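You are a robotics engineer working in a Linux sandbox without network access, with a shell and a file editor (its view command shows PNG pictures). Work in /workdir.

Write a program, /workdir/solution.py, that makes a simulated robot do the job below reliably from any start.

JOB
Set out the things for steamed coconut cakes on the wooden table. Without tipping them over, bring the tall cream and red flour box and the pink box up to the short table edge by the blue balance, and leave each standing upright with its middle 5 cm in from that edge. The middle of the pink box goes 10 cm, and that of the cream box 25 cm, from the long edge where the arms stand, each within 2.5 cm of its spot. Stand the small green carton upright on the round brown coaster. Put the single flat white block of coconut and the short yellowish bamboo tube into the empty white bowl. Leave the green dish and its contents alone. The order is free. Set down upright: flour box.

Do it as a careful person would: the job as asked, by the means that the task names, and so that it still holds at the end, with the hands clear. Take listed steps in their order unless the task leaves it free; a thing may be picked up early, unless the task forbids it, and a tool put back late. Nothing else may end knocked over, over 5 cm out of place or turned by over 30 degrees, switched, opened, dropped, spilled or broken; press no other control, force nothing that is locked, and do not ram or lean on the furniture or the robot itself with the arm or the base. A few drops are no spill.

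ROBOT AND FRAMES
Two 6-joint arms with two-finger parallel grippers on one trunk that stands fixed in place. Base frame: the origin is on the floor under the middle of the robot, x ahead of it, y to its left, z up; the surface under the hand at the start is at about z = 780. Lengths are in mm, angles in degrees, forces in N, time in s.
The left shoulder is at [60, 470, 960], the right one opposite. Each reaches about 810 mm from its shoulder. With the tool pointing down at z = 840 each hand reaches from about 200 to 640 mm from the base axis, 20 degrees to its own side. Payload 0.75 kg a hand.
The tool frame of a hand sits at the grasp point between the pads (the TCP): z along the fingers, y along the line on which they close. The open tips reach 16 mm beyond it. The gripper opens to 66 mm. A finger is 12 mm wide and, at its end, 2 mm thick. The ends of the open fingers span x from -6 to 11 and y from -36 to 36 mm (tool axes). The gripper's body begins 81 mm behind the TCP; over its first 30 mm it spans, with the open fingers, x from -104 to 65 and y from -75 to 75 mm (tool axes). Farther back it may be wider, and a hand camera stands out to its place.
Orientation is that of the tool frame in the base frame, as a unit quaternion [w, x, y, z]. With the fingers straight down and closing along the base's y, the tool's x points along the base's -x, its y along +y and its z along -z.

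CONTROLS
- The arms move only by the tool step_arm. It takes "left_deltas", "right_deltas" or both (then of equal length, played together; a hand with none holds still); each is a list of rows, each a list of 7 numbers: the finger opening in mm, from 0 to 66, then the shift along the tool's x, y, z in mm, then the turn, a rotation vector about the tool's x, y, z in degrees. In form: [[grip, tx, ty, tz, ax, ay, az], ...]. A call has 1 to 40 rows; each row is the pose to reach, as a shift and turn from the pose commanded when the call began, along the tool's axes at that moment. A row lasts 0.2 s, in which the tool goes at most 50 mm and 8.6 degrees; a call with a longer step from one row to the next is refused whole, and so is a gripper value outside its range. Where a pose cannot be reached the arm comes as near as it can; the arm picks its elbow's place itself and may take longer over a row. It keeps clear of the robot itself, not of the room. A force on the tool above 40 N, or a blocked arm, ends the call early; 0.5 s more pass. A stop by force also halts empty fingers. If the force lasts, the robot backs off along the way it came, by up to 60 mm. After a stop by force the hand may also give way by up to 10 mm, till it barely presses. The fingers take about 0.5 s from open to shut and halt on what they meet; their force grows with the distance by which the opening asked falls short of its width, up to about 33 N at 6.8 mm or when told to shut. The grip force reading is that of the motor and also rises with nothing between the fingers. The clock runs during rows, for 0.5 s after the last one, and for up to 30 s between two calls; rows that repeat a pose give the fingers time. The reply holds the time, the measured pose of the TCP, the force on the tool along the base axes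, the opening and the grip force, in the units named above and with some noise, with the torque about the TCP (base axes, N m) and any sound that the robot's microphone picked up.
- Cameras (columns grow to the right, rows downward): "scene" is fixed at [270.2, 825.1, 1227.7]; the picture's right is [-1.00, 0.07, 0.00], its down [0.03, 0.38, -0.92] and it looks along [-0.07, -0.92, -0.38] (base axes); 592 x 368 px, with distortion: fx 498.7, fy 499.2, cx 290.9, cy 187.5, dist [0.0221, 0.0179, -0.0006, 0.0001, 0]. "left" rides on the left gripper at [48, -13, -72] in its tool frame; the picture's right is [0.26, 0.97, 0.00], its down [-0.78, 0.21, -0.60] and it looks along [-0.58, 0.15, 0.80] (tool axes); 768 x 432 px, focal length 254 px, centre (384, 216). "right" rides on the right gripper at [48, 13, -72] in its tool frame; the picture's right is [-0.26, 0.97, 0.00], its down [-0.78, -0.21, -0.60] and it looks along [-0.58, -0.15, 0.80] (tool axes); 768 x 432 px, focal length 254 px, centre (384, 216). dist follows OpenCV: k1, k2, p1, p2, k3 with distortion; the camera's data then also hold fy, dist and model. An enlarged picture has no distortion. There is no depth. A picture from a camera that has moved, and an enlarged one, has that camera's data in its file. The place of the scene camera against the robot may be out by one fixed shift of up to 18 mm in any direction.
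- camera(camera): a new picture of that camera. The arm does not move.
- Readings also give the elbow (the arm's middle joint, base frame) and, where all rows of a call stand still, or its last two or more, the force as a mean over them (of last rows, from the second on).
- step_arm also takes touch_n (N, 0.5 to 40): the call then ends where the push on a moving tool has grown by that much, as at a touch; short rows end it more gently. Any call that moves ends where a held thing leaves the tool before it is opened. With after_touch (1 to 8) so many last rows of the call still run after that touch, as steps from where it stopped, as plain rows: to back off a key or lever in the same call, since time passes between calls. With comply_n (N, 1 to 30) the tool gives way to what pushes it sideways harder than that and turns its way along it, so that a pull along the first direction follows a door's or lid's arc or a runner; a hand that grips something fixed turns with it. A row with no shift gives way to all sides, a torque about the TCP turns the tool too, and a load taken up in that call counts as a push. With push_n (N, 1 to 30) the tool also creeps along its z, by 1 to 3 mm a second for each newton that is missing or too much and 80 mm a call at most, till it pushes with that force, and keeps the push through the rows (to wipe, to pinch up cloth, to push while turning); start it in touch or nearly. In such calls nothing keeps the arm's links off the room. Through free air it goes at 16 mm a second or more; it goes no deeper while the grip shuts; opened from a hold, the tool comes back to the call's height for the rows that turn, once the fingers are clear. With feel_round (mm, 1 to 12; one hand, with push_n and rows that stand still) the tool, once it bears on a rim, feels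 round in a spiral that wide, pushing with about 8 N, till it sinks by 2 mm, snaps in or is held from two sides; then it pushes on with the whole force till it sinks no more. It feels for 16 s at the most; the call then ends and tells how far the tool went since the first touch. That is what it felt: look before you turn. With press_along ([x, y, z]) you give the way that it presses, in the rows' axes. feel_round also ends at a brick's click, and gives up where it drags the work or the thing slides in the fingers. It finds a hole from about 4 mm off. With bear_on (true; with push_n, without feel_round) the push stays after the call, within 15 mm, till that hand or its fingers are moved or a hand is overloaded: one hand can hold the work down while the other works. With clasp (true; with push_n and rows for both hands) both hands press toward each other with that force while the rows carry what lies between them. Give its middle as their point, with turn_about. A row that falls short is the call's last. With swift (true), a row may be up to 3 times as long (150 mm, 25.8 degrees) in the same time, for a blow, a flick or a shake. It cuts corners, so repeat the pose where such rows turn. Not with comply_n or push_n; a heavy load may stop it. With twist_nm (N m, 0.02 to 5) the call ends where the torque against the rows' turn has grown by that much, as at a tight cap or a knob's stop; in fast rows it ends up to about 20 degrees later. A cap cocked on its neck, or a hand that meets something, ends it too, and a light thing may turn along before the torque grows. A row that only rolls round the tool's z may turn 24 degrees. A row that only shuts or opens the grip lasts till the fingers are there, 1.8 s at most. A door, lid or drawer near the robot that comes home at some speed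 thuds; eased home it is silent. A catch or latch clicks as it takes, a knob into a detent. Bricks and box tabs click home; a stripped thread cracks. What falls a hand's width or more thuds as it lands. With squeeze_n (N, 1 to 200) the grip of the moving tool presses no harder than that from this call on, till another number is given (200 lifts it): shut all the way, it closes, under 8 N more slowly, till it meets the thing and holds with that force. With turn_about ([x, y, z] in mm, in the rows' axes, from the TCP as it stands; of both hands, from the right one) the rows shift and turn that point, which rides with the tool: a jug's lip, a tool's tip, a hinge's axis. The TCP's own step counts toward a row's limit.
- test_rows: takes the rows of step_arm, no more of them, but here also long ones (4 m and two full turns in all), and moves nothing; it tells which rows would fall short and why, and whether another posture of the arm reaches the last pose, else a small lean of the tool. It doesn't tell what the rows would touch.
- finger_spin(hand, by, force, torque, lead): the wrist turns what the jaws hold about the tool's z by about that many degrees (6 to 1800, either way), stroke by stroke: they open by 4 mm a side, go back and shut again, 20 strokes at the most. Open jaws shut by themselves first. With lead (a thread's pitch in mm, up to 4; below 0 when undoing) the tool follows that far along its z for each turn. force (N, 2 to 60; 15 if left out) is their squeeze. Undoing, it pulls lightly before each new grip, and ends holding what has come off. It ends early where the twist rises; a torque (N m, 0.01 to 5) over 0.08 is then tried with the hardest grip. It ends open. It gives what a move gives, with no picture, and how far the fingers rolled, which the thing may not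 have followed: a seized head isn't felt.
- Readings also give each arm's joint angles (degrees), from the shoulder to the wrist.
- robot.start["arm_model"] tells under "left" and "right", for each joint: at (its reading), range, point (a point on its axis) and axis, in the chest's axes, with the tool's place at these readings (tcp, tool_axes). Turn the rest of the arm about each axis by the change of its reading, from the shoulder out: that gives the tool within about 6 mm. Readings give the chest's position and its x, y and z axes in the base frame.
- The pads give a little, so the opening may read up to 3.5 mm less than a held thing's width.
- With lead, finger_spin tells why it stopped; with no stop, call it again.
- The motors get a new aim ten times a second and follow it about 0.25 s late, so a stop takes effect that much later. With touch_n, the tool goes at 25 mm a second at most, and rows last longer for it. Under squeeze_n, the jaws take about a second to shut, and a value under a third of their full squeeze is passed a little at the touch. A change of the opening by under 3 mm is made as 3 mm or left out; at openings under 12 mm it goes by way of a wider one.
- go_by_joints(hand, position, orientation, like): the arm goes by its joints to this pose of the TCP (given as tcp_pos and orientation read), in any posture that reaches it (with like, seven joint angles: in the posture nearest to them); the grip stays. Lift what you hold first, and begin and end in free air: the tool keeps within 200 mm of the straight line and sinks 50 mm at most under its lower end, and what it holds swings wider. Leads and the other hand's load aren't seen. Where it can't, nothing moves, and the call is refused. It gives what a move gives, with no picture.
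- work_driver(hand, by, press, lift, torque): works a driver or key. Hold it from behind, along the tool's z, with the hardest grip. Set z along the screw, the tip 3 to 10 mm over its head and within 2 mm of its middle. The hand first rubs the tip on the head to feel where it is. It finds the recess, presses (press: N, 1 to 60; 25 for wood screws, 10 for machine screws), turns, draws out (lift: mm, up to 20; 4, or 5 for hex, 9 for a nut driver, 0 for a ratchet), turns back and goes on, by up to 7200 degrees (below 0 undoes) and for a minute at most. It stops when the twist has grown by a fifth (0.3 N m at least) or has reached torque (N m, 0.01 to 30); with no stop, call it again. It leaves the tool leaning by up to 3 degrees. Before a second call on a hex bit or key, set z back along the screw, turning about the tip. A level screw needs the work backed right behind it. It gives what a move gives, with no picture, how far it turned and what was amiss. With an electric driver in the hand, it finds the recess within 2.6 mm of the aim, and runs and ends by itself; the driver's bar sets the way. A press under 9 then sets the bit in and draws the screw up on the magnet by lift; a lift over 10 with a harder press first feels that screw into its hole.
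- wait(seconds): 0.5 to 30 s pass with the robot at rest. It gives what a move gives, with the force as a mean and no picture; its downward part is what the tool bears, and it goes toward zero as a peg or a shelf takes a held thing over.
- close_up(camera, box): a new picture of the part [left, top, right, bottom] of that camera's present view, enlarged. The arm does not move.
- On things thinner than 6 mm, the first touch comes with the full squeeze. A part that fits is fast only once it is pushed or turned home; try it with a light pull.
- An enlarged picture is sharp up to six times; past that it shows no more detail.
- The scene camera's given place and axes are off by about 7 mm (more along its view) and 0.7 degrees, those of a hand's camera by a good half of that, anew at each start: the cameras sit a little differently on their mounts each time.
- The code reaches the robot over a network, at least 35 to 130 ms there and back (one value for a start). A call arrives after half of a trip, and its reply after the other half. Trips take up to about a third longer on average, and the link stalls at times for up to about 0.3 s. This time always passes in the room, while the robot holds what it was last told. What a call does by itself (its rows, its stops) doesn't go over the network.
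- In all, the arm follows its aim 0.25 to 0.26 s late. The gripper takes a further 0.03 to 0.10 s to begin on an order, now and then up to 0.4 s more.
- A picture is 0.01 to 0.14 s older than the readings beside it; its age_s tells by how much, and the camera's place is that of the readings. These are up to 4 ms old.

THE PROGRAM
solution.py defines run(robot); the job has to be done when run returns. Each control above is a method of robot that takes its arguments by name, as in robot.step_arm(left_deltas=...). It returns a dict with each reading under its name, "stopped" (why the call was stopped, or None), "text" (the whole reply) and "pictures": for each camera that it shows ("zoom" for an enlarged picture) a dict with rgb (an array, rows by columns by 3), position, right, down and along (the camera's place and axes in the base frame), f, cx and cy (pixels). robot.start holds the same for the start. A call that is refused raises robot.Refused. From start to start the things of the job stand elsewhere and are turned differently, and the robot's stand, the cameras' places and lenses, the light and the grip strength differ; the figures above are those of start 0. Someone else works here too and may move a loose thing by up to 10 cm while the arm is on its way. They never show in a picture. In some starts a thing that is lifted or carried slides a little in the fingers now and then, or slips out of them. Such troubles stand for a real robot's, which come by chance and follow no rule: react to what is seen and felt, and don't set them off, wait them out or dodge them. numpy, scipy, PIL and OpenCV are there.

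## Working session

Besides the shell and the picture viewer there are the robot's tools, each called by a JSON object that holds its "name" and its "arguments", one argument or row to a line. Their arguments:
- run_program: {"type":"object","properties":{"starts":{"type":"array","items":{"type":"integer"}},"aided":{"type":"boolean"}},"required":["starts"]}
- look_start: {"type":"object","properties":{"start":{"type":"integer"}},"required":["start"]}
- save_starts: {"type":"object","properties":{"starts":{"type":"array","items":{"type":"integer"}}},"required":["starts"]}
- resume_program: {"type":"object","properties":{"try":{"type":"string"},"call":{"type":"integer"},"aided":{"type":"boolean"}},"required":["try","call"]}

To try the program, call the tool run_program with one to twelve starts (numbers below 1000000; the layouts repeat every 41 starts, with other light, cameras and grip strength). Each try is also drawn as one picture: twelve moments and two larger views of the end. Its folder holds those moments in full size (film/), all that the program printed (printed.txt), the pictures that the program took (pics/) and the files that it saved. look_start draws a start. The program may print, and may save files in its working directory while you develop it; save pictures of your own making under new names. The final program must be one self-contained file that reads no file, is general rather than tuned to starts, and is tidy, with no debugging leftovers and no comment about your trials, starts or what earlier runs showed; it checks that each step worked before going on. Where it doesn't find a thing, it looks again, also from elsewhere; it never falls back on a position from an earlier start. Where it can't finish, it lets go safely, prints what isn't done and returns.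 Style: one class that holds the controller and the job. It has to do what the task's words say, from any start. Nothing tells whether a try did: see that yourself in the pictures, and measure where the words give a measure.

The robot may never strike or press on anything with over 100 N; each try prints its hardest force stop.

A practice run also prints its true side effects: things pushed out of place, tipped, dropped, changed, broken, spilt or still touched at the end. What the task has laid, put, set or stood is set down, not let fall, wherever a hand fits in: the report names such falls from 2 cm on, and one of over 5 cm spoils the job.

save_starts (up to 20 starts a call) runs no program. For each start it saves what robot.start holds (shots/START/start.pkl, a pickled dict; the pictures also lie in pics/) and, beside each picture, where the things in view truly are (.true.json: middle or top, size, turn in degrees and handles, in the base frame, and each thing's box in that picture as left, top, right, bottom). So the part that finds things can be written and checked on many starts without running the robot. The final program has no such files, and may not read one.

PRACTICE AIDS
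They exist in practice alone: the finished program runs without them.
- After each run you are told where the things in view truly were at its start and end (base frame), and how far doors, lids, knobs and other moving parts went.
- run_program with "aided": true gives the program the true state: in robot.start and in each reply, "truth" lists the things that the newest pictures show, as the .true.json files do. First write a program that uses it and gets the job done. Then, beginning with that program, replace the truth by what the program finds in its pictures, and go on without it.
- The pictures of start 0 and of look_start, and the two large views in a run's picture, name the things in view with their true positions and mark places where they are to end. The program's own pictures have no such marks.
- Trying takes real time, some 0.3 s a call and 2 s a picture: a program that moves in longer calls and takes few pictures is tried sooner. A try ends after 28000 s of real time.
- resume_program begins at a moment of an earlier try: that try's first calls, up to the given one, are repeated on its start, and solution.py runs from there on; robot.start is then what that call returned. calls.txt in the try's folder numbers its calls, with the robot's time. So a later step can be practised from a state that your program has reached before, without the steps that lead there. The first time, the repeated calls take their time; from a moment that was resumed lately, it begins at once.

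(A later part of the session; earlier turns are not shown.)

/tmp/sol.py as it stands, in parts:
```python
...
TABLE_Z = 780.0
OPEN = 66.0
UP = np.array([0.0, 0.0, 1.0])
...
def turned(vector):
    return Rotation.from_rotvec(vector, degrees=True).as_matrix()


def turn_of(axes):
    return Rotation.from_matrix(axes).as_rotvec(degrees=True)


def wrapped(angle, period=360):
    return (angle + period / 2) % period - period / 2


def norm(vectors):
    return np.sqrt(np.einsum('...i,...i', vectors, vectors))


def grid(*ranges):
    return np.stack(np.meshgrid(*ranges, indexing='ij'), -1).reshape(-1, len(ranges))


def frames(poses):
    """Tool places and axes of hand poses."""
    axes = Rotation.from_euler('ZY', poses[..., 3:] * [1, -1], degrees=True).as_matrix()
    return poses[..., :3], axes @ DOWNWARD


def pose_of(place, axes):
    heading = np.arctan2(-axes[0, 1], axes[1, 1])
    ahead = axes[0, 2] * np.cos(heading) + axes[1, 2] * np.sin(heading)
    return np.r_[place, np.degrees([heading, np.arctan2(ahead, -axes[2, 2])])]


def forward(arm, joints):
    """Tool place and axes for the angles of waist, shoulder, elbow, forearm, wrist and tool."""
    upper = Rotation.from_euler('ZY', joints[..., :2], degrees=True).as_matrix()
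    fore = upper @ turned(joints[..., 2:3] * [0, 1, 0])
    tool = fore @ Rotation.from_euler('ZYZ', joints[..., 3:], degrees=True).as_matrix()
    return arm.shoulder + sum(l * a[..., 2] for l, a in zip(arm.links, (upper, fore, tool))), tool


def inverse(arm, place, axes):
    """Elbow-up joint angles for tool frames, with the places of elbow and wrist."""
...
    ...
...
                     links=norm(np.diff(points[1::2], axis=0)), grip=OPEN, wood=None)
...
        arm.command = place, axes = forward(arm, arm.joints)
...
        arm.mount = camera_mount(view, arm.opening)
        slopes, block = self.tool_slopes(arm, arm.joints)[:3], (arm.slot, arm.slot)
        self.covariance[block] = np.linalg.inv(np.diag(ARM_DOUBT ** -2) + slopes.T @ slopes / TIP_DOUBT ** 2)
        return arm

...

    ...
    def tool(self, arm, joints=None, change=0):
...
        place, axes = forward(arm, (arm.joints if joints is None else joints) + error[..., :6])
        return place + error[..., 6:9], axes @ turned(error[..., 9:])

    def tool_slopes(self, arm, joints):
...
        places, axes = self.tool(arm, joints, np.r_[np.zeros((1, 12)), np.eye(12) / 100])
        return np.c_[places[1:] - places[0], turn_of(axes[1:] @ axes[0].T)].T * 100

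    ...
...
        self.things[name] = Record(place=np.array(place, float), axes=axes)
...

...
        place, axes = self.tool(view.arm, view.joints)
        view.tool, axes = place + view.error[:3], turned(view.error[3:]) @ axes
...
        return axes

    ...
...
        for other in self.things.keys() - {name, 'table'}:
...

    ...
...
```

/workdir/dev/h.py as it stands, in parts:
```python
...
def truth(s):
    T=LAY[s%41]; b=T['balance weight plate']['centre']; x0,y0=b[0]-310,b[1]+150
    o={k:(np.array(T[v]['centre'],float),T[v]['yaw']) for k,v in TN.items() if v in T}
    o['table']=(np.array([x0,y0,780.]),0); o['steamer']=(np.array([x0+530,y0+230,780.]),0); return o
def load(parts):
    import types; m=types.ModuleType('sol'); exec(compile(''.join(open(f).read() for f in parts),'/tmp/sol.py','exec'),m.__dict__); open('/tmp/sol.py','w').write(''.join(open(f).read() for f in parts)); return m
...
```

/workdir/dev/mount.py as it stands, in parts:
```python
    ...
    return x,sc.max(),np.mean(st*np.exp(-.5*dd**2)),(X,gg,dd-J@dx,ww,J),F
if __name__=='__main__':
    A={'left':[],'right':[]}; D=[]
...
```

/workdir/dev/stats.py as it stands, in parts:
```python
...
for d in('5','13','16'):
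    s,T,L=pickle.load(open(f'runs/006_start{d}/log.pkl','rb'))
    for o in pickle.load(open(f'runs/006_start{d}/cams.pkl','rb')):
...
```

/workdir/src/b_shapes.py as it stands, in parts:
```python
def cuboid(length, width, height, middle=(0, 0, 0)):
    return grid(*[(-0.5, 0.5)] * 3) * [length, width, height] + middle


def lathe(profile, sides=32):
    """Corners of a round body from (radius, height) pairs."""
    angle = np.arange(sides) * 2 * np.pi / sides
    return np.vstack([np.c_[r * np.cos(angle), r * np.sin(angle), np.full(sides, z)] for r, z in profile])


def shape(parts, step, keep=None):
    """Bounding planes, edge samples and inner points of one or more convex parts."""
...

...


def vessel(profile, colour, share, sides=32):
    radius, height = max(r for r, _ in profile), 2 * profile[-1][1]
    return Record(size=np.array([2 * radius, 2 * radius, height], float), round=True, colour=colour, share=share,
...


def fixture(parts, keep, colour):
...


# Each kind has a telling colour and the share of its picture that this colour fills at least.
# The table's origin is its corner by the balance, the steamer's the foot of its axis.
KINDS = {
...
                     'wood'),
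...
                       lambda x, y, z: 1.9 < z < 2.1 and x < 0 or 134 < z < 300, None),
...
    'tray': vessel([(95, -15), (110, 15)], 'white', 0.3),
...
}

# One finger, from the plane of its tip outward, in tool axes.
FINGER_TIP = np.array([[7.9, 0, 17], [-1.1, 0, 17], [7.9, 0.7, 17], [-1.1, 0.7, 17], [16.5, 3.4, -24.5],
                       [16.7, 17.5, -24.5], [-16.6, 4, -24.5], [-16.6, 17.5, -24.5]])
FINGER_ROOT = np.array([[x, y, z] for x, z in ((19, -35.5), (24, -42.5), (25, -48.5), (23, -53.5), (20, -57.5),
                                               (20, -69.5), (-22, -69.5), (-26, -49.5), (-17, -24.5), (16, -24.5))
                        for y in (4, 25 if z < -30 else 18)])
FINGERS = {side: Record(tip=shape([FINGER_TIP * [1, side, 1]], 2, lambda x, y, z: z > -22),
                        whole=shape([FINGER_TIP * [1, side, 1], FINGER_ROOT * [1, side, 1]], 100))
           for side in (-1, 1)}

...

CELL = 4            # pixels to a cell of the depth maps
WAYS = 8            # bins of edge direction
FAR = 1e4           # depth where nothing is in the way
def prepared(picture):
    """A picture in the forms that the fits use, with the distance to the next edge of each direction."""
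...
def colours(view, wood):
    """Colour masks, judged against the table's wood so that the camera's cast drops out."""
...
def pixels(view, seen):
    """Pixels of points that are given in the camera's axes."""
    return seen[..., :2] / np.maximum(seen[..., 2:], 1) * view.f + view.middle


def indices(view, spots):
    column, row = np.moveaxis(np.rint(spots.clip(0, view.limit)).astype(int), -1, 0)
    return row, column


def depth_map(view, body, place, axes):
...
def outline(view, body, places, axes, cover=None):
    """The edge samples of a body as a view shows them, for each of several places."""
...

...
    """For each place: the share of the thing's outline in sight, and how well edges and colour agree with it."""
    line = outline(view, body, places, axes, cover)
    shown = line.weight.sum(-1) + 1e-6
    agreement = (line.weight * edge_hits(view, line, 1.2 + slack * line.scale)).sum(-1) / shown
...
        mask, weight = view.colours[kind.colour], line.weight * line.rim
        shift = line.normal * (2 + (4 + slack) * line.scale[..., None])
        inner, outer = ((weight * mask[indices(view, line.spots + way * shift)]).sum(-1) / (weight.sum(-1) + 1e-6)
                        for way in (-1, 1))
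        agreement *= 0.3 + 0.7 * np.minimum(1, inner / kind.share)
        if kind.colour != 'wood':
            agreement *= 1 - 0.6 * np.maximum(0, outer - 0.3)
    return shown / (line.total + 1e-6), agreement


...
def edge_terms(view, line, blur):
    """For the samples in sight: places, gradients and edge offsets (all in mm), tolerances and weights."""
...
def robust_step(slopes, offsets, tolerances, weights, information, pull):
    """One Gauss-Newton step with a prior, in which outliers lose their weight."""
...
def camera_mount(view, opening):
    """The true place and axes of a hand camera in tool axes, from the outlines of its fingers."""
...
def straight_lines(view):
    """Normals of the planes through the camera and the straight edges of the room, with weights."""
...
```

```bash
cd /workdir; python3 - <<'E'
p='src/b_shapes.py'; s=open(p).read()
a=s.index("def block(size"); b=s.index("# One finger, from")
s=s[:a]+'''def block(size, colour, share):
    """A kind of thing has a telling colour, which fills at least a certain share of its picture."""
    return Record(size=np.array(size, float), round=False, colour=colour, share=share, room=[((0, 0, 0), size)],
                  coarse=shape([cuboid(*size)], size[0] / 4), fine=shape([cuboid(*size)], size[0] / 16))


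def vessel(profile, colour, share, sides=32, heap=0):
    width, height = 2 * max(r for r, _ in profile), 2 * profile[-1][1]
    return Record(size=np.array([width, width, height], float), round=True, colour=colour, share=share,
                  room=[((0, 0, heap / 2), (width, height + heap))],
                  coarse=shape([lathe(profile, 16 + sides // 4)], 25), fine=shape([lathe(profile, sides)], 8))


def fixture(parts, keep, colour, room):
    return Record(size=np.zeros(3), round=True, colour=colour, share=0.5, room=room,
                  coarse=shape(parts, 25, keep), fine=shape(parts, 10, keep))


# In the order in which they are sought. The room that a thing takes is a list of middles and sizes:
# of a box (three numbers) or of a drum (two). The table's origin is its corner by the balance,
# and the room that it takes is the balance's; the steamer's origin is the foot of its axis.
BOWL_WALL = np.array([(0, -31), (33, -31), (64, 0), (77, 32)])
KINDS = {
    'pink box': block((100, 40, 130), 'pink', 0.35),
    'flour box': block((120, 55, 180), 'red', 0.12),
    'carton': block((55, 35, 110), 'green', 0.35),
    'bowl': vessel([(33, -35), (68, 0), (80, 35)], 'white', 0.7),
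    'dish': vessel([(70, -15), (85, 15)], 'green', 0.35),
    'tray': vessel([(95, -15), (110, 15)], 'white', 0.3, heap=12),
    'steamer': fixture([cuboid(196, 253, 2, (0, 0, 1)), lathe([(129, 143), (129, 400)], 48)],
                       lambda x, y, z: 1.9 < z < 2.1 and x < 0 or 140 < z < 300, None,
                       [((0, 0, 300), (262, 320)), ((0, 0, 350), (70, 370, 50)), ((0, 0, 75), (120, 194, 150))]),
    'table': fixture([cuboid(850, 1500, 20, (425, 750, -10))], lambda x, y, z: z > -0.1 and x < 800 and y < 900,
                     'wood', [((520, -250, 0), (640, 410, 260))]),
    'tube': vessel([(20, -35), (20, 35)], 'yellow', 0.4, 24),
    'coconut': block((60, 40, 16), 'white', 0.7),
    'coaster': vessel([(42, -3), (42, 3)], 'wood', 0.8),
}
FIXED = ('table', 'steamer')
BOWL_FLOOR = 8.0
ROBOT_ROOM = (0, 0, 634), (352, 1300, 400)

'''+s[b:]
s=s.replace('''

# ---------------------------------------------------------------- pictures''','''
# Balls (x, y, z, radius) that fill a finger and the rest of the hand.
FINGER_BALLS = np.array([(3.5, 1, 13, 4.5), (2.5, 3, 3, 7), (-3, 6, -10, 8), (5, 6, -10, 8), (-8, 10, -25, 10),
                         (8, 10, -25, 10), (-11, 13, -47, 15), (11, 13, -47, 15)])
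HAND_BALLS = np.array([(0, y, -80, 22) for y in (-56, -28, 0, 28, 56)] + [(48, y, -76, 13) for y in (-13, 13)]
                      + [(42, 0, -100, 26), (-45, 0, -100, 28), (-80, 0, -98, 30), (0, 0, -115, 42),
                         (0, 0, -158, 42), (0, 0, -200, 44)])


def box_distance(points, middle, size):
    """Signed distance to a box or, where the size has two numbers, to a drum."""
    x, y, z = np.moveaxis(points - np.float32(middle), -1, 0)
    beyond = [abs(a) - length / 2 for a, length in zip((x, y, z) if len(size) == 3 else (np.hypot(x, y), z), size)]
    return np.sqrt(sum(np.maximum(b, 0) ** 2 for b in beyond)) + np.minimum(np.max(beyond, 0), 0)


def bowl_distance(points):
    flat = np.stack([norm(points[..., :2]), points[..., 2]], -1)[..., None, :] - BOWL_WALL[:-1]
    wall = np.diff(BOWL_WALL, axis=0)
    return norm(flat - ((flat * wall).sum(-1) / (wall ** 2).sum(1)).clip(0, 1)[..., None] * wall).min(-1) - 3.5


def skin(size, step=28):
    """Points on the edges of a box."""
    points = grid(*[np.linspace(-0.5, 0.5, int(np.ceil(length / step)) + 1) for length in size])
    return points[(abs(points) == 0.5).sum(1) > 1] * size


# ---------------------------------------------------------------- pictures''')
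s=s.replace('''def likeness(view, kind, body, places, axes, cover, slack):''','''def likeness(view, kind, body, places, axes, cover, slack, tinted=True):''').replace("    if kind.colour:\n","    if tinted and kind.colour:\n")
open(p,'w').write(s)
E
cat > src/c_see.py <<'E'


# ---------------------------------------------------------------- the job

# Standard deviations for the filter.
ARM_DOUBT = np.array([0.8, 0.7, 0.7, 3, 3, 3, 7, 5, 4, 1, 1, 1])  # joint offsets, shift of the foot, turn of the tool
TIP_DOUBT = 4.0                                                   # what these add up to at the fingertips
VIEW_DOUBT = np.array([1.2, 1.2, 1.2, 0.3, 0.3, 0.3])             # what they leave open in one picture
RESTING = np.array([6, 6, 0.3, 0.2, 0.2, 6])                      # a thing just found on a level support

FRICTION = np.array([0.15, 0.62, 0.4, 0.1, 0.28, 0.18])           # how far each joint trails its command
SURVEY = {'left': [(350, 80, 1100, -35, 15), (250, 70, 1110, -15, -2), (300, 270, 1130, -15, 22),
                   (230, 340, 1120, 0, -3)],
          'right': [(340, -130, 1110, 15, 20), (250, -130, 1120, 15, -2), (340, -320, 1140, 15, 20),
                    (230, -360, 1130, 5, -6)]}
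CARRY = 24.0                                                      # things travel this far above the table
BOX_SPOTS = {'pink box': (100, 50), 'flour box': (250, 50)}       # from the table's corner
SQUEEZE = {'pink box': 28, 'flour box': 32, 'carton': 20, 'coconut': 14, 'tube': 14}


class CakeTable:
    """Controller and job. A step that fails raises RuntimeError, and the job plans anew from what it sees."""

    def __init__(self, robot):
        self.robot = robot
        self.random = np.random.default_rng(0)
        self.things = {}
        self.slots = {name: slice(24 + 6 * i, 30 + 6 * i) for i, name in enumerate(KINDS)}
        self.state = np.zeros(24 + 6 * len(KINDS))
        self.prior = self.state.copy()
        self.covariance = np.diag(np.r_[ARM_DOUBT, ARM_DOUBT, np.tile(RESTING, len(KINDS))] ** 2)
        self.false_alarms = dict.fromkeys(KINDS, 0)
        self.placings = dict.fromkeys(SQUEEZE, 0)
        self.arms = [self.new_arm('left', 0), self.new_arm('right', 12)]

    def new_arm(self, name, slot):
        start = self.robot.start
        model = start['arm_model'][name]
        points = np.array(model['point'] + [model['tcp']]) + start['chest position']
        arm = Record(name=name, slot=slice(slot, slot + 12), shoulder=points[1], drift=np.zeros(6), held=None,
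                     links=norm(np.diff(points[1::2], axis=0)), residual=np.zeros(6), grip=OPEN, wood=None,
                     home=np.array(SURVEY[name][-1], float))
        self.read(arm, start)
        arm.command = arm.joints
        place, axes = forward(arm, arm.joints)
        view = prepared(start['pictures'][name])
        view.eye, view.axes = (view.eye - place) @ axes, axes.T @ view.axes
        arm.mount = camera_mount(view, arm.opening)
        slopes = self.tool_slopes(arm, arm.joints)[:3] / TIP_DOUBT
        self.covariance[arm.slot, arm.slot] = np.linalg.inv(np.diag(ARM_DOUBT ** -2) + slopes.T @ slopes)
        return arm

    def read(self, arm, reply):
        w, x, y, z = reply[arm.name + '_orientation']
        axes = Rotation.from_quat([x, y, z, w]).as_matrix()
        arm.joints = inverse(arm, np.array(reply[arm.name + '_tcp_pos']), axes)[0]
        arm.opening = reply[arm.name + '_gripper_width']

    # ------------------------------------------------------------ estimates

    def tool(self, arm, joints, residual=np.zeros(6), change=0):
        """Where the tool truly is at these joint readings."""
        error = self.state[arm.slot] + change
        place, axes = forward(arm, joints + error[..., :6])
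        return place + error[..., 6:9] + residual[:3], turned(residual[3:]) @ axes @ turned(error[..., 9:])

    def tool_slopes(self, arm, joints):
        """How the tool shifts and turns with each of the arm's errors."""
        places, axes = self.tool(arm, joints, change=np.r_[np.zeros((1, 12)), np.eye(12) / 100])
        return np.c_[places[1:] - places[0], turn_of(axes[1:] @ axes[0].T)].T * 100

    def joints_for(self, arm, poses):
        """The joint readings at which the tool truly has these poses, with the places of elbow and wrist."""
        error, (place, axes) = self.state[arm.slot], frames(poses)
        joints, elbow, wrist = inverse(arm, place - error[6:9] - arm.residual[:3],
                                       turned(-arm.residual[3:]) @ axes @ turned(-error[9:]))
        return joints - error[:6], elbow, wrist

    def pose(self, arm):
        pose = pose_of(*self.tool(arm, arm.joints, arm.residual))
        pose[3] = arm.joints[0] + wrapped(pose[3] - arm.joints[0])
        return pose

    def where(self, name):
        """The middle and the axes of a thing."""
        for arm in self.arms:
            if arm.held and arm.held.name == name:
                place, axes = self.tool(arm, arm.joints, arm.residual)
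                return place + axes @ arm.held.place, axes @ arm.held.axes
        thing, change = self.things[name], self.state[self.slots[name]]
        return thing.place + change[:3], turned(change[3:]) @ thing.axes

    def enter(self, name, place, axes, doubt=RESTING):
        """Start the estimate of a thing afresh."""
        slot = self.slots[name]
        self.things[name] = Record(place=np.array(place, float), axes=axes, lost=False, in_bowl=False)
        self.state[slot] = self.prior[slot] = self.covariance[slot] = self.covariance[:, slot] = 0
        self.covariance[slot, slot] = np.diag(doubt ** 2)

    def settled(self):
        """The things that stand free at a known place."""
        held = [arm.held.name for arm in self.arms if arm.held]
        return [name for name, thing in self.things.items() if not (thing.lost or thing.in_bowl or name in held)]

    def support(self, name, places):
        """The height of what a thing would stand on at these places."""
        height = np.full(places.shape[:-1], TABLE_Z)
        for base, guests, radius, rise in (('coaster', ('carton',), 42, 6), ('bowl', ('coconut', 'tube'), 35, BOWL_FLOOR)):
            if name in guests and base in self.things:
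                height += rise * (norm(places[..., :2] - self.where(base)[0][:2]) < radius)
        return height

    # ------------------------------------------------------------ seeing

    def aim(self, view):
        """Put a view's camera where the present estimate has it."""
        view.tool, axes = self.tool(view.arm, view.joints, view.error)
        view.eye, view.axes = view.tool + axes @ view.arm.mount[0], axes @ view.arm.mount[1]
        return axes

    def snap(self, arm):
        """A new picture, with the parts of it that the fingers hide."""
        self.read(arm, self.robot.wait(seconds=0.5))
        view = prepared(self.robot.camera(camera=arm.name)['pictures'][arm.name])
        view.arm, view.joints, view.error, view.lines, view.depths = arm, arm.joints, np.zeros(6), None, {}
        axes = self.aim(view)
        view.own = np.min([depth_map(view, finger.whole, view.tool + axes[:, 1] * side * arm.opening / 2, axes)
                           for side, finger in FINGERS.items()], 0)
        if arm.wood is not None:
            view.colours = colours(view, arm.wood)
        arm.view = view
        return view

    def cover(self, view, name):
        """The depth map of all that may hide this thing."""
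        maps = [view.own]
        for other, thing in self.things.items():
            if other not in (name, 'table') and not thing.lost:
                place, axes = self.where(other)
                if other not in view.depths or norm(view.depths[other][0] - place + view.eye) > 2:
                    view.depths[other] = place - view.eye, depth_map(view, KINDS[other].coarse, place, axes)
                maps.append(view.depths[other][1])
        return np.min(maps, 0)

    def adjust(self, views, blurs, final=False):
        """Fit arms and things to the edges in the views. A final fit becomes the prior of later ones."""
        count = len(self.state)
        total = information = np.diag(np.r_[np.ones(count), np.tile(VIEW_DOUBT, len(views))] ** -2)
        information[:count, :count] = np.linalg.inv(self.covariance)
        for blur in blurs:
            terms = [(np.zeros((1, len(information))), [0], [1], [0])]
            for i, view in enumerate(views):
                self.aim(view)
                moves = np.zeros((6, len(information)))
                moves[:, view.arm.slot] = self.tool_slopes(view.arm, view.joints)
                moves[:, count + 6 * i:count + 6 * i + 6] = np.eye(6)
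                if view.lines:
                    normals = view.lines[0] @ view.axes.T
                    nearest = np.eye(3)[abs(normals).argmin(1)]
                    terms.append((np.cross(normals, nearest) @ moves[3:], -np.degrees((normals * nearest).sum(1)),
                                  np.full(len(normals), 0.35 + 0.1 * blur), view.lines[1] / 4))
                for name in self.settled():
                    place, axes = self.where(name)
                    line = outline(view, KINDS[name].fine, place, axes, self.cover(view, name))
                    if line.weight.any():
                        points, gradient, *rest = edge_terms(view, line, blur)
                        slopes = -np.c_[gradient, np.radians(np.cross(points - view.tool, gradient))] @ moves
                        slopes[:, self.slots[name]] = np.c_[gradient, np.radians(np.cross(points - place, gradient))]
                        terms.append((slopes, *rest))
            pull = np.r_[self.prior - self.state, -np.ravel([view.error for view in views])]
            step, total = robust_step(*map(np.concatenate, zip(*terms)), information, pull)
            self.state += step[:count]
            for view, change in zip(views, step[count:].reshape(-1, 6)):
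                view.error += change
                self.aim(view)
        if final:
            self.prior, self.covariance = self.state.copy(), np.linalg.inv(total)[:count, :count]

    def agreement(self, views, name, place, axes, tinted=True):
        """How much of a thing at this place the views would show in all, and how well they agree with it."""
        shown, fit = np.array([likeness(view, KINDS[name], KINDS[name].fine, place, axes, self.cover(view, name),
                                        1.2, tinted) for view in views]).T
        return shown.sum(), shown @ fit / shown.sum()

    def region(self, name):
        """A grid of the places where a thing may be."""
        low, high = {'table': ((100, -650), (400, -150)), 'steamer': ((550, -450), (950, 250))}.get(
            name, ((180, -520), (780, 600)))
        if name in self.things:
            low, high = self.where(name)[0][:2] + [[-130], [135]]
        return grid(np.arange(low[0], high[0], 10), np.arange(low[1], high[1], 10), [TABLE_Z])

    def search(self, views, name):
        """The place and axes with which a standing thing agrees best with the views."""
        kind, places = KINDS[name], self.region(name)
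        covers = [self.cover(view, name) for view in views]

        def scores(places, yaw, slack):
            places[:, 2] = self.support(name, places) + kind.size[2] / 2
            return sum(shown * (fit - 0.3) for shown, fit in (
                likeness(view, kind, kind.coarse, places, turned(UP * yaw), cover, slack)
                for view, cover in zip(views, covers)))

        def refined(place, yaw, step):
            near = place + grid(*[np.arange(-3, 4) * step] * 2, [0])
            yaws = [0] if kind.round else yaw + np.arange(-2, 3) * 1.5 * step
            score = np.array([scores(near, yaw, 0.4 + 0.6 * step) for yaw in yaws])
            turn, spot = np.unravel_index(score.argmax(), score.shape)
            return score.max(), near[spot], yaws[turn]

        if kind.colour not in (None, 'wood'):
            inner = grid(*[(-0.3, 0, 0.3)] * 2, (-0.4, -0.15, 0.15, 0.4)) * kind.size[[1, 1, 2]]
            points = places[:, None] + np.r_[inner, lathe([(kind.size[0] / 2 + 18, 0)], 12)] + UP * kind.size[2] / 2
            votes = 0
            for view, cover in zip(views, covers):
                seen = (points - view.eye) @ view.axes
                spots = pixels(view, seen)
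                row, column = indices(view, spots)
                hits = view.colours[kind.colour][row, column] & (cover[row // CELL, column // CELL] > seen[..., 2] - 20)
                hits &= ((spots > 0) & (spots < view.limit)).all(-1)
                votes += np.minimum(hits[:, :len(inner)].mean(1), kind.share + 0.2) - 0.4 * hits[:, len(inner):].mean(1)
            places = places[np.argsort(-votes)[:1500 if kind.round else 300]]
        yaws = [0] if kind.round else np.arange(0, 180, 15)
        score, found = np.array([scores(places, yaw, 5) for yaw in yaws]), []
        for _ in range(4):
            turn, spot = np.unravel_index(score.argmax(), score.shape)
            found.append(refined(places[spot], yaws[turn], 3))
            score[:, norm(places - places[spot]) < 15] = -np.inf
        _, place, yaw = refined(*max(found, key=lambda entry: entry[0])[1:], 1)
        return place, turned(UP * yaw)

    def find(self, views, name, least=0.52):
        """Enter a thing where the views show it, if they do."""
        place, axes = self.search(views, name)
        shown, fit = self.agreement(views, name, place, axes)
        if shown > min(0.9, 0.35 * len(views)) and fit > least:
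            self.enter(name, place, axes)
            return True
        return False

    def level(self, arm, views):
        """A first estimate of an arm's error from the square lines of the room, and its camera's tint of wood."""
        turns = grid(*[np.arange(-10, 10.5, 1.0)] * 3)
        score, axes = 0, turned(turns).astype(np.float32)
        for view in views:
            view.lines = straight_lines(view)
            normals = (view.lines[0] @ arm.mount[1].T).astype(np.float32)
            miss = abs((self.aim(view).astype(np.float32) @ axes) @ normals.T).min(1)
            score = score + np.exp(-0.5 * (miss / 0.018) ** 2) @ view.lines[1]
        self.state[arm.slot][9:] = turns[(score * np.exp(-(turns ** 2).sum(1) / 800)).argmax()]
        tints = np.vstack([view.tint[::CELL, ::CELL][view.own == FAR] for view in views])
        arm.wood = np.median(tints[(tints[:, 0] > 0.15) & (tints[:, 1] < -0.25)], 0)
        for view in views:
            view.colours = colours(view, arm.wood)

    def map_table(self, views):
        for arm in self.arms:
            self.level(arm, [view for view in views if view.arm is arm])
        self.adjust(views, (8, 8, 5, 3, 2))
        for least in (0.52, 0.4, 0.52):
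            for name in KINDS:
                if name not in self.things and self.find(views, name, least):
                    self.adjust(views, (3, 1.5))
            for name in self.settled():
                if self.agreement(views, name, *self.where(name))[1] < 0.52:
                    del self.things[name]
        self.adjust(views, (1.5, 0.8, 0.5, 0.5), final=True)

    def look(self, arm, watch=None):
        """Take a picture and bring the estimates up to date. Tells which things are not where they were."""
        view = self.snap(arm)
        before = {name: self.where(name) for name in self.settled() if name not in FIXED}
        if watch in before:
            slot = self.slots[watch]
            self.covariance[slot, slot] += np.diag((RESTING * [0.4, 0.4, 0, 0, 0, 0.4]) ** 2)
        self.adjust([view], (2.5, 1.5))
        for name in before:
            shown, fit = self.agreement([view], name, *self.where(name), tinted=False)
            if shown > 0.25 and fit < (0.85 if name == watch else 0.6):
                if not self.find([view], name, max(0.55, fit + 0.15)):
                    self.things[name].lost = fit < 0.35 and shown > 0.25 * (1 + self.false_alarms[name])
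        self.adjust([view], (2, 1, 0.5, 0.5), final=True)
        arm.residual = view.error
        return [name for name, (place, axes) in before.items() if self.things[name].lost
                or norm(self.where(name)[0] - place) > 8
                or not KINDS[name].round and abs(self.where(name)[1][:, 0] @ axes[:, 1]) > 0.17]

    def viewpoint(self, arm, places, worth):
        """The pose from which a hand sees the most of these places past its fingers, and how much that is."""
        reach = 480 if 'steamer' in self.things else 370
        poses = self.random.uniform((220, -480, 1040, -70, -10), (reach, 480, 1150, 70, 40), (500, 5))
        poses = poses[self.strain(arm, poses, OPEN)[0] < 1]
        tool, axes = frames(poses)
        seen = (places - (tool + axes @ arm.mount[0])[:, None]) @ (axes @ arm.mount[1])
        gain = (self.in_sight(arm.view, seen, arm.view.own) * np.minimum(1, 400 / norm(seen)) ** 2) @ worth
        return gain.max(), poses[gain.argmax()]

    @staticmethod
    def in_sight(view, seen, cover):
        spots = pixels(view, seen)
        row, column = indices(view, spots)
        return ((spots > 15) & (spots < view.limit - 15)).all(-1) & (cover[row // CELL, column // CELL] > seen[..., 2])

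    def look_for(self, name, views=()):
        """Look from one place after another, at what has been seen least, till the thing turns up."""
        views, places = list(views), self.region(name)[::7] + UP * KINDS[name].size[2] / 2
        former = self.where(name)[0] if name in self.things else None
        for _ in range(4):
            worth = 0.25 ** sum((self.in_sight(view, (places - view.eye) @ view.axes, self.cover(view, name))
                                 for view in views), np.zeros(len(places)))
            _, pose, arm = max(((*self.viewpoint(arm, places, worth), arm) for arm in self.arms), key=lambda v: v[0])
            self.make_way(arm)
            self.follow(arm, self.route(arm, self.pose(arm), pose)[1])
            self.look(arm)
            views.append(arm.view)
            if self.find(views, name):
                self.false_alarms[name] += former is not None and norm(self.where(name)[0] - former) < 8
                return True
        return False
E
cat > src/d_plan.py <<'E'

    # ------------------------------------------------------------ planning

    def clearance(self, points, skip=()):
        """Distance from points to the robot's base and to all things but the table's top."""
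        points = points.astype(np.float32)
        low, high = points.reshape(-1, 3).min(0) - 60, points.reshape(-1, 3).max(0) + 60
        distance = box_distance(points, *ROBOT_ROOM)
        for name in self.things.keys() - set(skip):
            place, axes = self.where(name)
            if name in FIXED or norm(place - place.clip(low, high)) < norm(KINDS[name].size) / 2:
                local = ((points - place) @ axes).astype(np.float32)
                parts = [bowl_distance(local)] if name == 'bowl' else [box_distance(local, *p) for p in KINDS[name].room]
                distance = np.min([distance] + parts, 0)
        return distance

    def strain(self, arm, poses, opening, skip=(), held=None):
        """For each pose: a cost for coming near things and joint limits, and the least margin to either."""
        joints, elbow, wrist = self.joints_for(arm, poses)
        _, lean, bend, roll, pitch, twist = joints.T
        reach = norm(wrist - arm.shoulder)
        limit = np.min([(600 - reach) / 2, (reach - 190) / 2, 79 - lean, 160 - bend, 130 - abs(roll), 125 - pitch,
                        pitch - 12, 168 - abs(twist), (poses[:, 1] * np.sign(arm.shoulder[1]) + 240) / 2], 0)
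        fingers = [(FINGER_BALLS + [0, opening / 2, 0, 0]) * [1, side, 1, 1] for side in (-1, 1)]
        balls = np.vstack(fingers + [HAND_BALLS])
        place, axes = frames(poses)
        forearm = wrist[:, None] + (elbow - wrist)[:, None] * [[0.25], [0.5], [0.75]]
        points = np.concatenate([place[:, None] + balls[:, :3] @ axes.transpose(0, 2, 1), forearm], 1)
        above = points[..., 2] - TABLE_Z + 25 * (np.arange(points.shape[1]) < 2 * len(FINGER_BALLS))
        gap = (np.minimum(self.clearance(points, skip), above) - np.r_[balls[:, 3], 40, 40, 40]).min(1)
        if held:
            points = place[:, None] + held.points @ axes.transpose(0, 2, 1)
            gap = np.minimum(gap, self.clearance(points, skip).min(1))
        margin = np.minimum(gap, limit)
        return (np.maximum(0, 28 - gap) / 9) ** 2 + (np.maximum(0, 16 - limit) / 7) ** 2 + np.maximum(0, 5 - margin) * 4, margin

    def route(self, arm, start, goal, held=None):
        """The cost and the corners of a clear way, found by evolution. A held thing stays as low as it can."""
        skip, opening = ((held.name,), held.width) if held else ((), OPEN)
        lowest = min(start[2], goal[2])

        def along(paths, count):
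            share = ((np.arange(count) + 0.5) / count)[:, None]
            return paths[:, :-1, None] + np.diff(paths, axis=1)[:, :, None] * share

        def costs(paths, count):
            poses = along(paths, count)
            cost, margin = (a.reshape(poses.shape[:-1]) for a in self.strain(arm, poses.reshape(-1, 5), opening, skip, held))
            cost = 1 + cost + (np.minimum(poses[..., 2] - lowest, 50) / 20 if held else 0)
            lengths = norm(np.diff(paths, axis=1) * [1, 1, 1, 1.5, 2]) + 5
            return (cost.mean(2) * lengths).sum(1) + 60 * np.maximum(0, needed - margin.min((1, 2))), margin.min((1, 2))

        needed = min(6, self.strain(arm, np.array([start, goal]), opening, skip, held)[1].min() - 1.5)
        straight = np.array([[start, goal]])
        cost, margin = costs(straight, 30)
        if cost[0] < 1.25 * (norm((goal - start) * [1, 1, 1, 1.5, 2]) + 5):
            return cost[0], straight[0]
        shares = np.c_[np.zeros(300), np.sort(self.random.beta(0.6, 0.6, (300, 3))), np.ones(300)]
        paths = start + shares[..., None] * (goal - start)
        paths[:100, 1:4, 2] = self.random.uniform(lowest, max(start[2], goal[2], 1000) + 130, (100, 1))
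        paths[100:200, 1:4, 2] = lowest
        kept, kept_cost = paths[:0], np.zeros(0)
        for size in 110 * 0.82 ** np.arange(14):
            noise = self.random.normal(size=(len(paths), 4, 5)) * [1, 1, 0.3, 0.25, 0.1 * (not held)]
            noise *= size * self.random.random((len(paths), 4, 1)) ** 2
            paths[:, 1:4] += noise[:, :3] + noise[:, 3:]
            paths[:, 1:4, 2] = np.maximum(paths[:, 1:4, 2], lowest)
            kept, kept_cost = np.r_[kept, paths], np.r_[kept_cost, costs(paths, 8)[0]]
            best = np.argsort(kept_cost)[:10]
            kept, kept_cost = kept[best], kept_cost[best]
            paths = np.repeat(kept, 7, 0)
        kept = np.r_[kept, [np.linspace(start, goal, 5)]]
        cost, margin = costs(kept, 30)
        best = np.argmin(cost + 1e5 * (margin < needed))
        return (cost[best] if margin[best] >= needed else np.inf), kept[best]

    @staticmethod
    def backed(poses, distance):
        """These poses, drawn back along the fingers."""
        place, axes = frames(poses)
        return np.concatenate([place - axes[..., 2] * np.asarray(distance)[..., None], poses[..., 3:]], -1)

    @staticmethod
    def grasps(name, place, axes):
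        """Poses that pinch a thing above its middle, with its width, the way in from its top, and a cost."""
        size = KINDS[name].size
        half = abs(axes[2]) @ size / 2
        if KINDS[name].round and abs(axes[2, 2]) > 0.9:
            sides = [(heading, size[0]) for heading in range(0, 360, 15)]
        else:
            sides = [(np.degrees(np.arctan2(axes[1, k], axes[0, k])) + way, size[k])
                     for k in range(3) for way in (-90, 90) if abs(axes[2, k]) < 0.3 and size[k] < 57]
        rows = []
        for (heading, width), tilt, depth in itertools.product(sides, range(-40, 56, 5), (36, 22)):
            depth = min(depth, 0.6 * half) if half > 25 else 2 * half - 11.5
            rows.append((*(place + UP * (half - depth)), heading, tilt, width, (depth + 17) / np.cos(np.radians(tilt)),
                         (tilt / 25) ** 2 + 4 * (width > 50) + (36 - depth) / 10))
        rows = np.array(rows).reshape(-1, 8)
        return CakeTable.backed(rows[:, :5], 8), rows[:, 5], rows[:, 6], rows[:, 7]

    def pose_costs(self, arm, poses, ways_in, opening, skip):
        """Costs of coming in to these poses and lifting there. Unwinds their headings to suit the arm."""
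        radial = np.degrees(np.arctan2(*(poses[:, 1::-1] - arm.shoulder[1::-1]).T))
        poses[:, 3] = radial + wrapped(poses[:, 3] - radial)
        stages = [poses, poses + [0, 0, CARRY, 0, 0], self.backed(poses, ways_in), self.backed(poses, ways_in + 40)]
        cost, margin = (a.reshape(4, -1) for a in self.strain(arm, np.vstack(stages), opening, skip))
        return np.where(margin.min(0) > 2, cost.max(0) + ((poses[:, 3] - radial) / 80) ** 2, np.inf)

    def ways(self, name, start, spot, turns, skip=()):
        """For each arm the cheapest grasps of a thing that also let it be set down at the spot, turned as allowed."""
        (place, axes), found, skip = start, [], (name, *skip)
        grasps, widths, ways_in, liking = self.grasps(name, place, axes)
        points = skin(KINDS[name].size) @ axes.T
        room = np.array([self.clearance(spot + points @ turned(UP * turn).T, (*skip, 'coaster', 'bowl')).min()
                         for turn in turns])
        turns, room = np.array(turns)[room > 5], room[room > 5]
        if not len(grasps) or not len(turns):
            return []
        for arm in self.arms:
            poses = grasps.copy()
            cost = liking + self.pose_costs(arm, poses, ways_in, OPEN, skip)
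            for tilt in np.unique(poses[:, 4]):
                cost[np.argsort(np.where(poses[:, 4] == tilt, cost, -1))[(poses[:, 4] != tilt).sum() + 3:]] = np.inf
            grasp, turn = grid(np.flatnonzero(np.isfinite(cost)), np.arange(len(turns))).T
            if len(grasp):
                shifts = (turned(UP * turns[turn, None]) @ (poses[grasp, :3] - place)[..., None])[..., 0]
                puts = np.c_[spot + shifts, poses[grasp, 3] + turns[turn], poses[grasp, 4]]
                total = cost[grasp] + self.pose_costs(arm, puts, ways_in[grasp], widths.min() + 14, skip)
                total += (np.maximum(0, 25 - room[turn]) / 9) ** 2 + abs(puts[:, 3] - poses[grasp, 3]) / 100
                found += [Record(name=name, arm=arm, cost=total[i], grasp=poses[grasp[i]], put=puts[i], start=start,
                                 width=widths[grasp[i]], way_in=ways_in[grasp[i]], spot=spot)
                          for i in np.argsort(total)[:3] if np.isfinite(total[i])]
        return sorted(found, key=lambda way: way.cost)

    @staticmethod
    def hold(way, pose, place, axes):
        """A thing as it sits in a hand that has this pose."""
        tool, tool_axes = frames(pose)
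        place, axes = (place - tool) @ tool_axes, tool_axes.T @ axes
        return Record(name=way.name, width=way.width, place=place, axes=axes,
                      points=place + skin(KINDS[way.name].size) @ axes.T)

    def above(self, way, put):
        """Where the carry ends and the setting down begins."""
        return put + [0, 0, 78 if way.base == 'bowl' else CARRY - 6 * (way.base == 'coaster'), 0, 0]

    def plan(self, name, spot, turns, base=None):
        """The best way to bring a thing to a spot, with a clear route, or None."""
        best = None
        for way in self.ways(name, self.where(name), spot, turns):
            if best and way.cost > best.cost - 3:
                break
            way.base = base
            way.cost += self.route(way.arm, way.grasp + [0, 0, CARRY, 0, 0], self.above(way, way.put),
                                   self.hold(way, way.grasp, *way.start))[0] / 200
            if way.cost < (best.cost if best else np.inf):
                best = way
        return best

    def goal(self, name, axes):
        """Where the middle of a thing belongs, by which turns it may get there, and what it is put on or into."""
        half = abs(axes[2]) @ KINDS[name].size / 2
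        if name in BOX_SPOTS:
            yaw = np.degrees(np.arctan2(axes[1, 0], axes[0, 0]))
            return np.r_[self.where('table')[0][:2] + BOX_SPOTS[name], TABLE_Z + half], [-yaw, 180 - yaw], 'table'
        base = 'coaster' if name == 'carton' else 'bowl'
        spot = self.where(base)[0]
        spot[2] = self.support(name, spot) + half
        if base == 'bowl':
            spot[2] += sum(16 * thing.in_bowl for other, thing in self.things.items() if other != name)
        return spot, np.arange(-180, 180, 15), base

    def free_spots(self, name, count):
        """Random spots on the table, nearest first, where a thing is out of the way of all others and of the goals."""
        place, axes = self.where(name)
        radius = norm((abs(axes) @ KINDS[name].size)[:2]) / 2
        spots = self.where('table')[0] + self.random.uniform((radius, radius, 0), (400, 750, 0), (1500, 3))
        free = self.clearance(spots[:, None] + np.outer((3, 30, 60), UP), (name,)).min(1) > radius + 20
        free &= norm(spots[:, :2] - self.where('bowl')[0][:2]) > radius + 100
        for box in BOX_SPOTS:
            free &= box_distance(spots, self.where('table')[0] + [*BOX_SPOTS[box], 0], KINDS[box].size) > radius + 20
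        spots = spots[free][:count]
        spots[:, 2] = TABLE_Z + abs(axes[2]) @ KINDS[name].size / 2
        return spots[np.argsort(norm(spots - place))]

    def plan_detour(self, name, pending):
        """A way to set a thing down elsewhere first, so that it is out of the way or can be taken anew from there."""
        start, options = self.where(name), []
        for spot in self.free_spots(name, 40):
            turn = 0 if name in BOX_SPOTS else self.random.uniform(-90, 90)
            axes = turned(UP * turn) @ start[1]
            first = self.ways(name, start, spot, [turn, turn + 180])
            second = first and self.ways(name, (spot, axes), *self.goal(name, axes)[:2], skip=pending)
            if second:
                options.append((first[0].cost + second[0].cost + norm(spot - start[0]) / 100, spot, turn))
        for _, spot, turn in sorted(options, key=lambda option: option[0])[:4]:
            way = self.plan(name, spot, [turn, turn + 180])
            if way:
                return way
        return None

    def choose(self, pending):
        """The next move: straight to a goal where that is easy, else by way of a free spot."""
        direct = []
        for name in pending:
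            if name == 'tube' and 'coconut' in pending:
                continue
            way = self.plan(name, *self.goal(name, self.where(name)[1]))
            if way and way.cost < 22:
                return way
            direct += [way] if way else []
        if direct:
            return min(direct, key=lambda way: way.cost)

        def possible(name, skip):
            start = self.where(name)
            return self.ways(name, start, *self.goal(name, start[1])[:2], skip=skip)

        stuck = [name for name in pending if not possible(name, ())]
        for name in pending:
            if not possible(name, pending) or any(possible(other, (name,)) for other in stuck):
                way = self.plan_detour(name, pending)
                if way:
                    return way
        return None
E
cat > src/e_act.py <<'E'

    # ------------------------------------------------------------ moving

    def drive(self, arm, poses, **options):
        """One row for each pose. The command leads each joint by its friction, on top of its present lag."""
        offset, last, commands = arm.command - arm.joints - FRICTION * arm.drift, arm.joints, []
        for joints in self.joints_for(arm, np.atleast_2d(poses))[0]:
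            arm.drift, last = np.clip(arm.drift + (joints - last) / 0.3, -1, 1), joints
            commands.append(joints + offset + FRICTION * arm.drift)
        self.send(arm, np.array(commands), **options)

    def send(self, arm, commands, **options):
        first_place, first_axes = forward(arm, arm.command)
        places, axes = forward(arm, commands)
        rows = np.c_[np.full(len(places), arm.grip), (places - first_place) @ first_axes, turn_of(first_axes.T @ axes)]
        reply = self.robot.step_arm(**{arm.name + '_deltas': rows.tolist()}, **options)
        self.read(arm, reply)
        cut_short = reply['stopped'] or 'out of reach' in reply['text']
        arm.command = arm.joints if cut_short else commands[-1]
        if arm.held and arm.opening < arm.held.width - 12:
            raise RuntimeError(f'the {arm.held.name} has slipped out')
        if cut_short:
            arm.drift = np.zeros(6)
            raise RuntimeError(f'the {arm.name} arm has stopped: {reply["stopped"] or "out of reach"}')

    @staticmethod
    def spaced(corners, step):
        """Poses along a path, at most a step in mm or a fifth of it in degrees apart."""
        moves = np.diff(corners, axis=0)
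        marks = np.r_[0, np.cumsum(np.maximum(norm(moves[:, :3]), 5 * norm(moves[:, 3:])) + 1e-6)]
        stops = np.linspace(0, marks[-1], int(np.ceil(marks[-1] / step)) + 1)[1:]
        return np.array([np.interp(stops, marks, column) for column in np.transpose(corners)]).T

    def follow(self, arm, corners, step=30):
        poses = self.spaced([self.pose(arm), *corners], step)
        for part in np.array_split(poses, len(poses) // 25 + 1):
            self.drive(arm, part)

    def reach(self, arm, pose, step=15, tolerance=1.5):
        """Go straight to a pose and take out what is left of the lag."""
        for _ in range(4):
            self.follow(arm, [pose], step)
            miss = self.pose(arm) - pose
            if norm(miss * [0.7, 0.7, 0.7, 0, 0]) < tolerance and norm(miss[3:]) < tolerance or norm(miss[:3]) > 12:
                break
        if norm(miss[:3]) > 12:
            raise RuntimeError(f'the {arm.name} hand is held up')

    def set_grip(self, arm, opening, **options):
        arm.grip = opening
        self.send(arm, np.array([arm.command] * 2), **options)

    def travel(self, arm, goal, watch):
        """Go by a clear route, with a look now and then. Tells whether all things stayed where they were."""
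        cost, corners = self.route(arm, self.pose(arm), goal, arm.held)
        if not np.isfinite(cost):
            raise RuntimeError(f'no clear way for the {arm.name} hand')
        poses = self.spaced(corners, 18 if arm.held else 30)
        for part in np.array_split(poses, int(np.ceil(len(poses) / 8))):
            self.follow(arm, part, 20 if arm.held else 32)
            if self.look(arm, watch):
                return False
        return True

    def make_way(self, working=None):
        """Send the hands that are not needed home."""
        for arm in self.arms:
            if arm is not working and norm(self.pose(arm) - arm.home) > 30:
                self.follow(arm, self.route(arm, self.pose(arm), arm.home)[1])

    # ------------------------------------------------------------ handling

    def grasp_now(self, way):
        """The planned grasp on the thing as it is estimated now."""
        (place, axes), (former, former_axes) = self.where(way.name), way.start
        turn = 0 if KINDS[way.name].round and abs(axes[2, 2]) > 0.9 else wrapped(turn_of(axes @ former_axes.T)[2], 180)
        return np.r_[place + turned(UP * turn) @ (way.grasp[:3] - former), way.grasp[3] + turn, way.grasp[4]]

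    def pick(self, way):
        arm, name = way.arm, way.name
        self.make_way(arm)
        steady = self.travel(arm, self.backed(way.grasp, way.way_in + 40), name)
        if steady:
            self.reach(arm, self.backed(self.grasp_now(way), way.way_in), tolerance=2.5)
        if not steady or self.look(arm, name):
            raise RuntimeError('something has been moved')
        grasp = self.grasp_now(way)
        self.reach(arm, self.backed(grasp, way.way_in), tolerance=1.2)
        arm.way_out = way.way_in + 40
        for remaining in (way.way_in - 18, 0):
            self.follow(arm, [self.backed(grasp, remaining)], 8)
            if self.pose(arm)[2] > self.backed(grasp, remaining)[2] + 7:
                raise RuntimeError(f'a finger has landed on the {name}')
        self.reach(arm, grasp, 8, tolerance=2)
        self.set_grip(arm, 0, squeeze_n=SQUEEZE[name])
        if not -6 < arm.opening - way.width < 4:
            raise RuntimeError(f'the fingers have missed the {name}')
        pose, (place, axes) = self.pose(arm), self.where(name)
        across = frames(pose)[1][:, 1]
        arm.held = self.hold(way, pose, place + across * ((pose[:3] - place) @ across),
                             turned(UP * (pose[3] - grasp[3])) @ axes)
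        self.reach(arm, np.r_[pose[:2], pose[2] + CARRY, grasp[3:]], 8, tolerance=4)

    def put_now(self, way):
        """The pose that sets the held thing on its spot as that is estimated now."""
        held = way.arm.held
        axes = frames(way.put)[1]
        spot = self.goal(way.name, axes @ held.axes)[0] if way.base else way.spot
        return np.r_[spot - axes @ held.place, way.put[3:]]

    def lower(self, arm, put):
        """Go down in small steps till the held thing bears on its support."""
        if self.pose(arm)[2] > put[2] + 30:
            self.follow(arm, [put + [0, 0, 24, 0, 0]], 12)
        stalls = 0
        while stalls < 2:
            height = self.pose(arm)[2]
            self.drive(arm, np.r_[put[:2], height - 4.5, put[3:]])
            sunk = height - self.pose(arm)[2]
            stalls = stalls + 1 + (height < put[2] + 3) if sunk < 1.8 else 0
            if height < put[2] - 22:
                raise RuntimeError(f'nothing bears the {arm.held.name}')

    def let_go(self, arm):
        """Open the fingers and draw the hand back."""
        held = arm.held
        if held:
            place, axes = self.where(held.name)
            upward = np.eye(3)[abs(axes[2]).argmax()] * np.sign(axes[2])
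            axes = turned(np.degrees(np.cross(axes @ upward, UP))) @ axes
            arm.held = None
            self.enter(held.name, np.r_[place[:2], self.support(held.name, place) + abs(upward) @ KINDS[held.name].size / 2], axes)
        self.set_grip(arm, min(OPEN, held.width + 16) if held else OPEN)
        if arm.way_out:
            way_out, arm.way_out = arm.way_out, 0
            self.follow(arm, [self.backed(self.pose(arm), way_out)], 12)
        arm.grip = OPEN

    def place(self, way):
        arm, name = way.arm, way.name
        for _ in range(4):
            if self.travel(arm, self.above(way, self.put_now(way)), way.base):
                break
        else:
            raise RuntimeError('things keep moving')
        put = self.put_now(way)
        self.reach(arm, self.above(way, put), tolerance=2)
        self.lower(arm, put)
        arm.way_out += 35 * (way.base == 'bowl')
        self.let_go(arm)
        self.placings[name] += bool(way.base)
        self.things[name].in_bowl = way.base == 'bowl'
        self.set_grip(arm, OPEN)
        self.look(arm, name)

    # ------------------------------------------------------------ the job

    def survey(self):
        views = []
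        for arm in self.arms[::-1]:
            self.follow(arm, [arm.home])
        for arm in self.arms:
            for pose in SURVEY[arm.name]:
                self.follow(arm, [pose])
                views.append(self.snap(arm))
        self.map_table(views)
        for name in KINDS:
            if name not in self.things:
                self.look_for(name, views)

    def is_done(self, name):
        if name in ('coconut', 'tube'):
            return self.things[name].in_bowl
        place, axes = self.where(name)
        allowed = min(10 + 4 * self.placings[name], 18) - 4 * (name == 'carton')
        return axes[2, 2] > 0.95 and norm((place - self.goal(name, axes)[0])[:2]) < allowed

    def work(self):
        self.survey()
        checked = False
        for _ in range(24):
            try:
                for name in [name for name, thing in self.things.items() if thing.lost]:
                    self.look_for(name)
                pending = [name for name in SQUEEZE if not self.is_done(name)]
                if not pending and checked:
                    break
                checked = not pending
                if pending:
                    way = self.choose(pending)
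                    if not way:
                        break
                    self.pick(way)
                    self.place(way)
                else:
                    for arm in self.arms:
                        self.make_way(arm)
                        self.travel(arm, np.array(SURVEY[arm.name][1], float), None)
            except RuntimeError as trouble:
                print(f'Planning anew: {trouble}.')
                for arm in self.arms:
                    if arm.held or arm.way_out:
                        self.let_go(arm)
                        self.look(arm)
        self.make_way()


def run(robot):
    CakeTable(robot).work()
E
sed -i 's/grip=OPEN, wood=None,/grip=OPEN, wood=None, way_out=0,/' src/c_see.py
cat > dev/t_survey.py <<'E'
sys_path=__import__('sys').path.insert(0,'dev')
from h import *
S=load(sorted(glob.glob('src/*.py')))
def one(st):
    d=f'runs/007_start{st}'; s,L=pickle.load(open(d+'/log.pkl','rb')); T=truth(st); t0=time.time()
    R=S.Record(start=s); c=S.CakeTable(R); views=[]
    for i,e in enumerate(L):
        if e[0]=='wait': R.wait=lambda seconds,r=e[3]:r
        if e[0]=='cam':
            e[3]['pictures'][e[1]]['rgb']=cv2.imread(sorted(glob.glob(d+'/pics/*.png'))[3+len(views)])[...,::-1]; R.camera=lambda camera:e[3]
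            views.append(c.snap(c.arms[e[1]=='right']))
    del views[4]
    c.map_table(views)
    out=f'{st} t {time.time()-t0:.0f}'
    for n in S.KINDS:
        if n not in c.things: out+=f' | {n[:5]} MISSING'; continue
        p,R=c.where(n); sh,f=c.agreement(views,n,p,R); e=p[:2]-T[n][0][:2] if n in T else [0,0]
        out+=f' | {n[:4]} {e[0]:.0f},{e[1]:.0f}'+f' {f:.2f}'[1:].replace('0.',' .')
    print(out,flush=True)
    return c,views
if __name__=='__main__':
    from multiprocessing import Pool
    def f(s): one(s)
    Pool(2).map(f,[int(a) for a in sys.argv[1:]],1)
E
python3 dev/t_survey.py 22 3 0 1 6 8 9 11 14 18 25 26 2>&1 | tail -12
```

```text
22 t 13 | pink 3,-2 .90 | flou 3,-1 .82 | cart 3,-1 .89 | bowl 2,-1 .93 | dish 1,-2 .87 | tray 0,0 .95 | stea 4,-1 .83 | tabl 3,-2 .83 | tube 2,-1 .86 | coco 1,-2 .83 | coas 2,-2 .81
3 t 13 | pink 3,5 .97 | flou 4,5 .90 | cart 5,6 .83 | bowl 4,7 .94 | dish 2,6 .85 | tray 3,6 .95 | stea 6,6 .81 | tabl -2,7 .65 | tube 3,7 .85 | coco 3,7 .85 | coas 2,6 .90
0 t 12 | pink -3,-0 .96 | flou -2,-1 .63 | cart -3,-0 .91 | bowl -3,0 .94 | dish -5,-1 .86 | tray -3,-1 .95 | stea -3,-0 .85 | tabl -3,1 .73 | tube -3,0 .87 | coco -3,-1 .76 | coas -4,-0 .86
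1 t 12 | pink -2,1 .95 | flou -1,0 .91 | cart -1,2 .90 | bowl -1,2 .92 | dish 0,0 .86 | tray -2,1 .97 | stea -2,1 .81 | tabl -1,2 .90 | tube -1,2 .86 | coco -1,2 .82 | coas -3,1 .71
6 t 13 | pink -1,-1 .91 | flou -1,-1 .76 | cart -1,-1 .87 | bowl -1,-1 .95 | dish 0,0 .87 | tray 0,0 .97 | stea -0,-0 .84 | tabl -1,-1 .94 | tube -2,-0 .90 | coco -2,-1 .81 | coas -2,-2 .85
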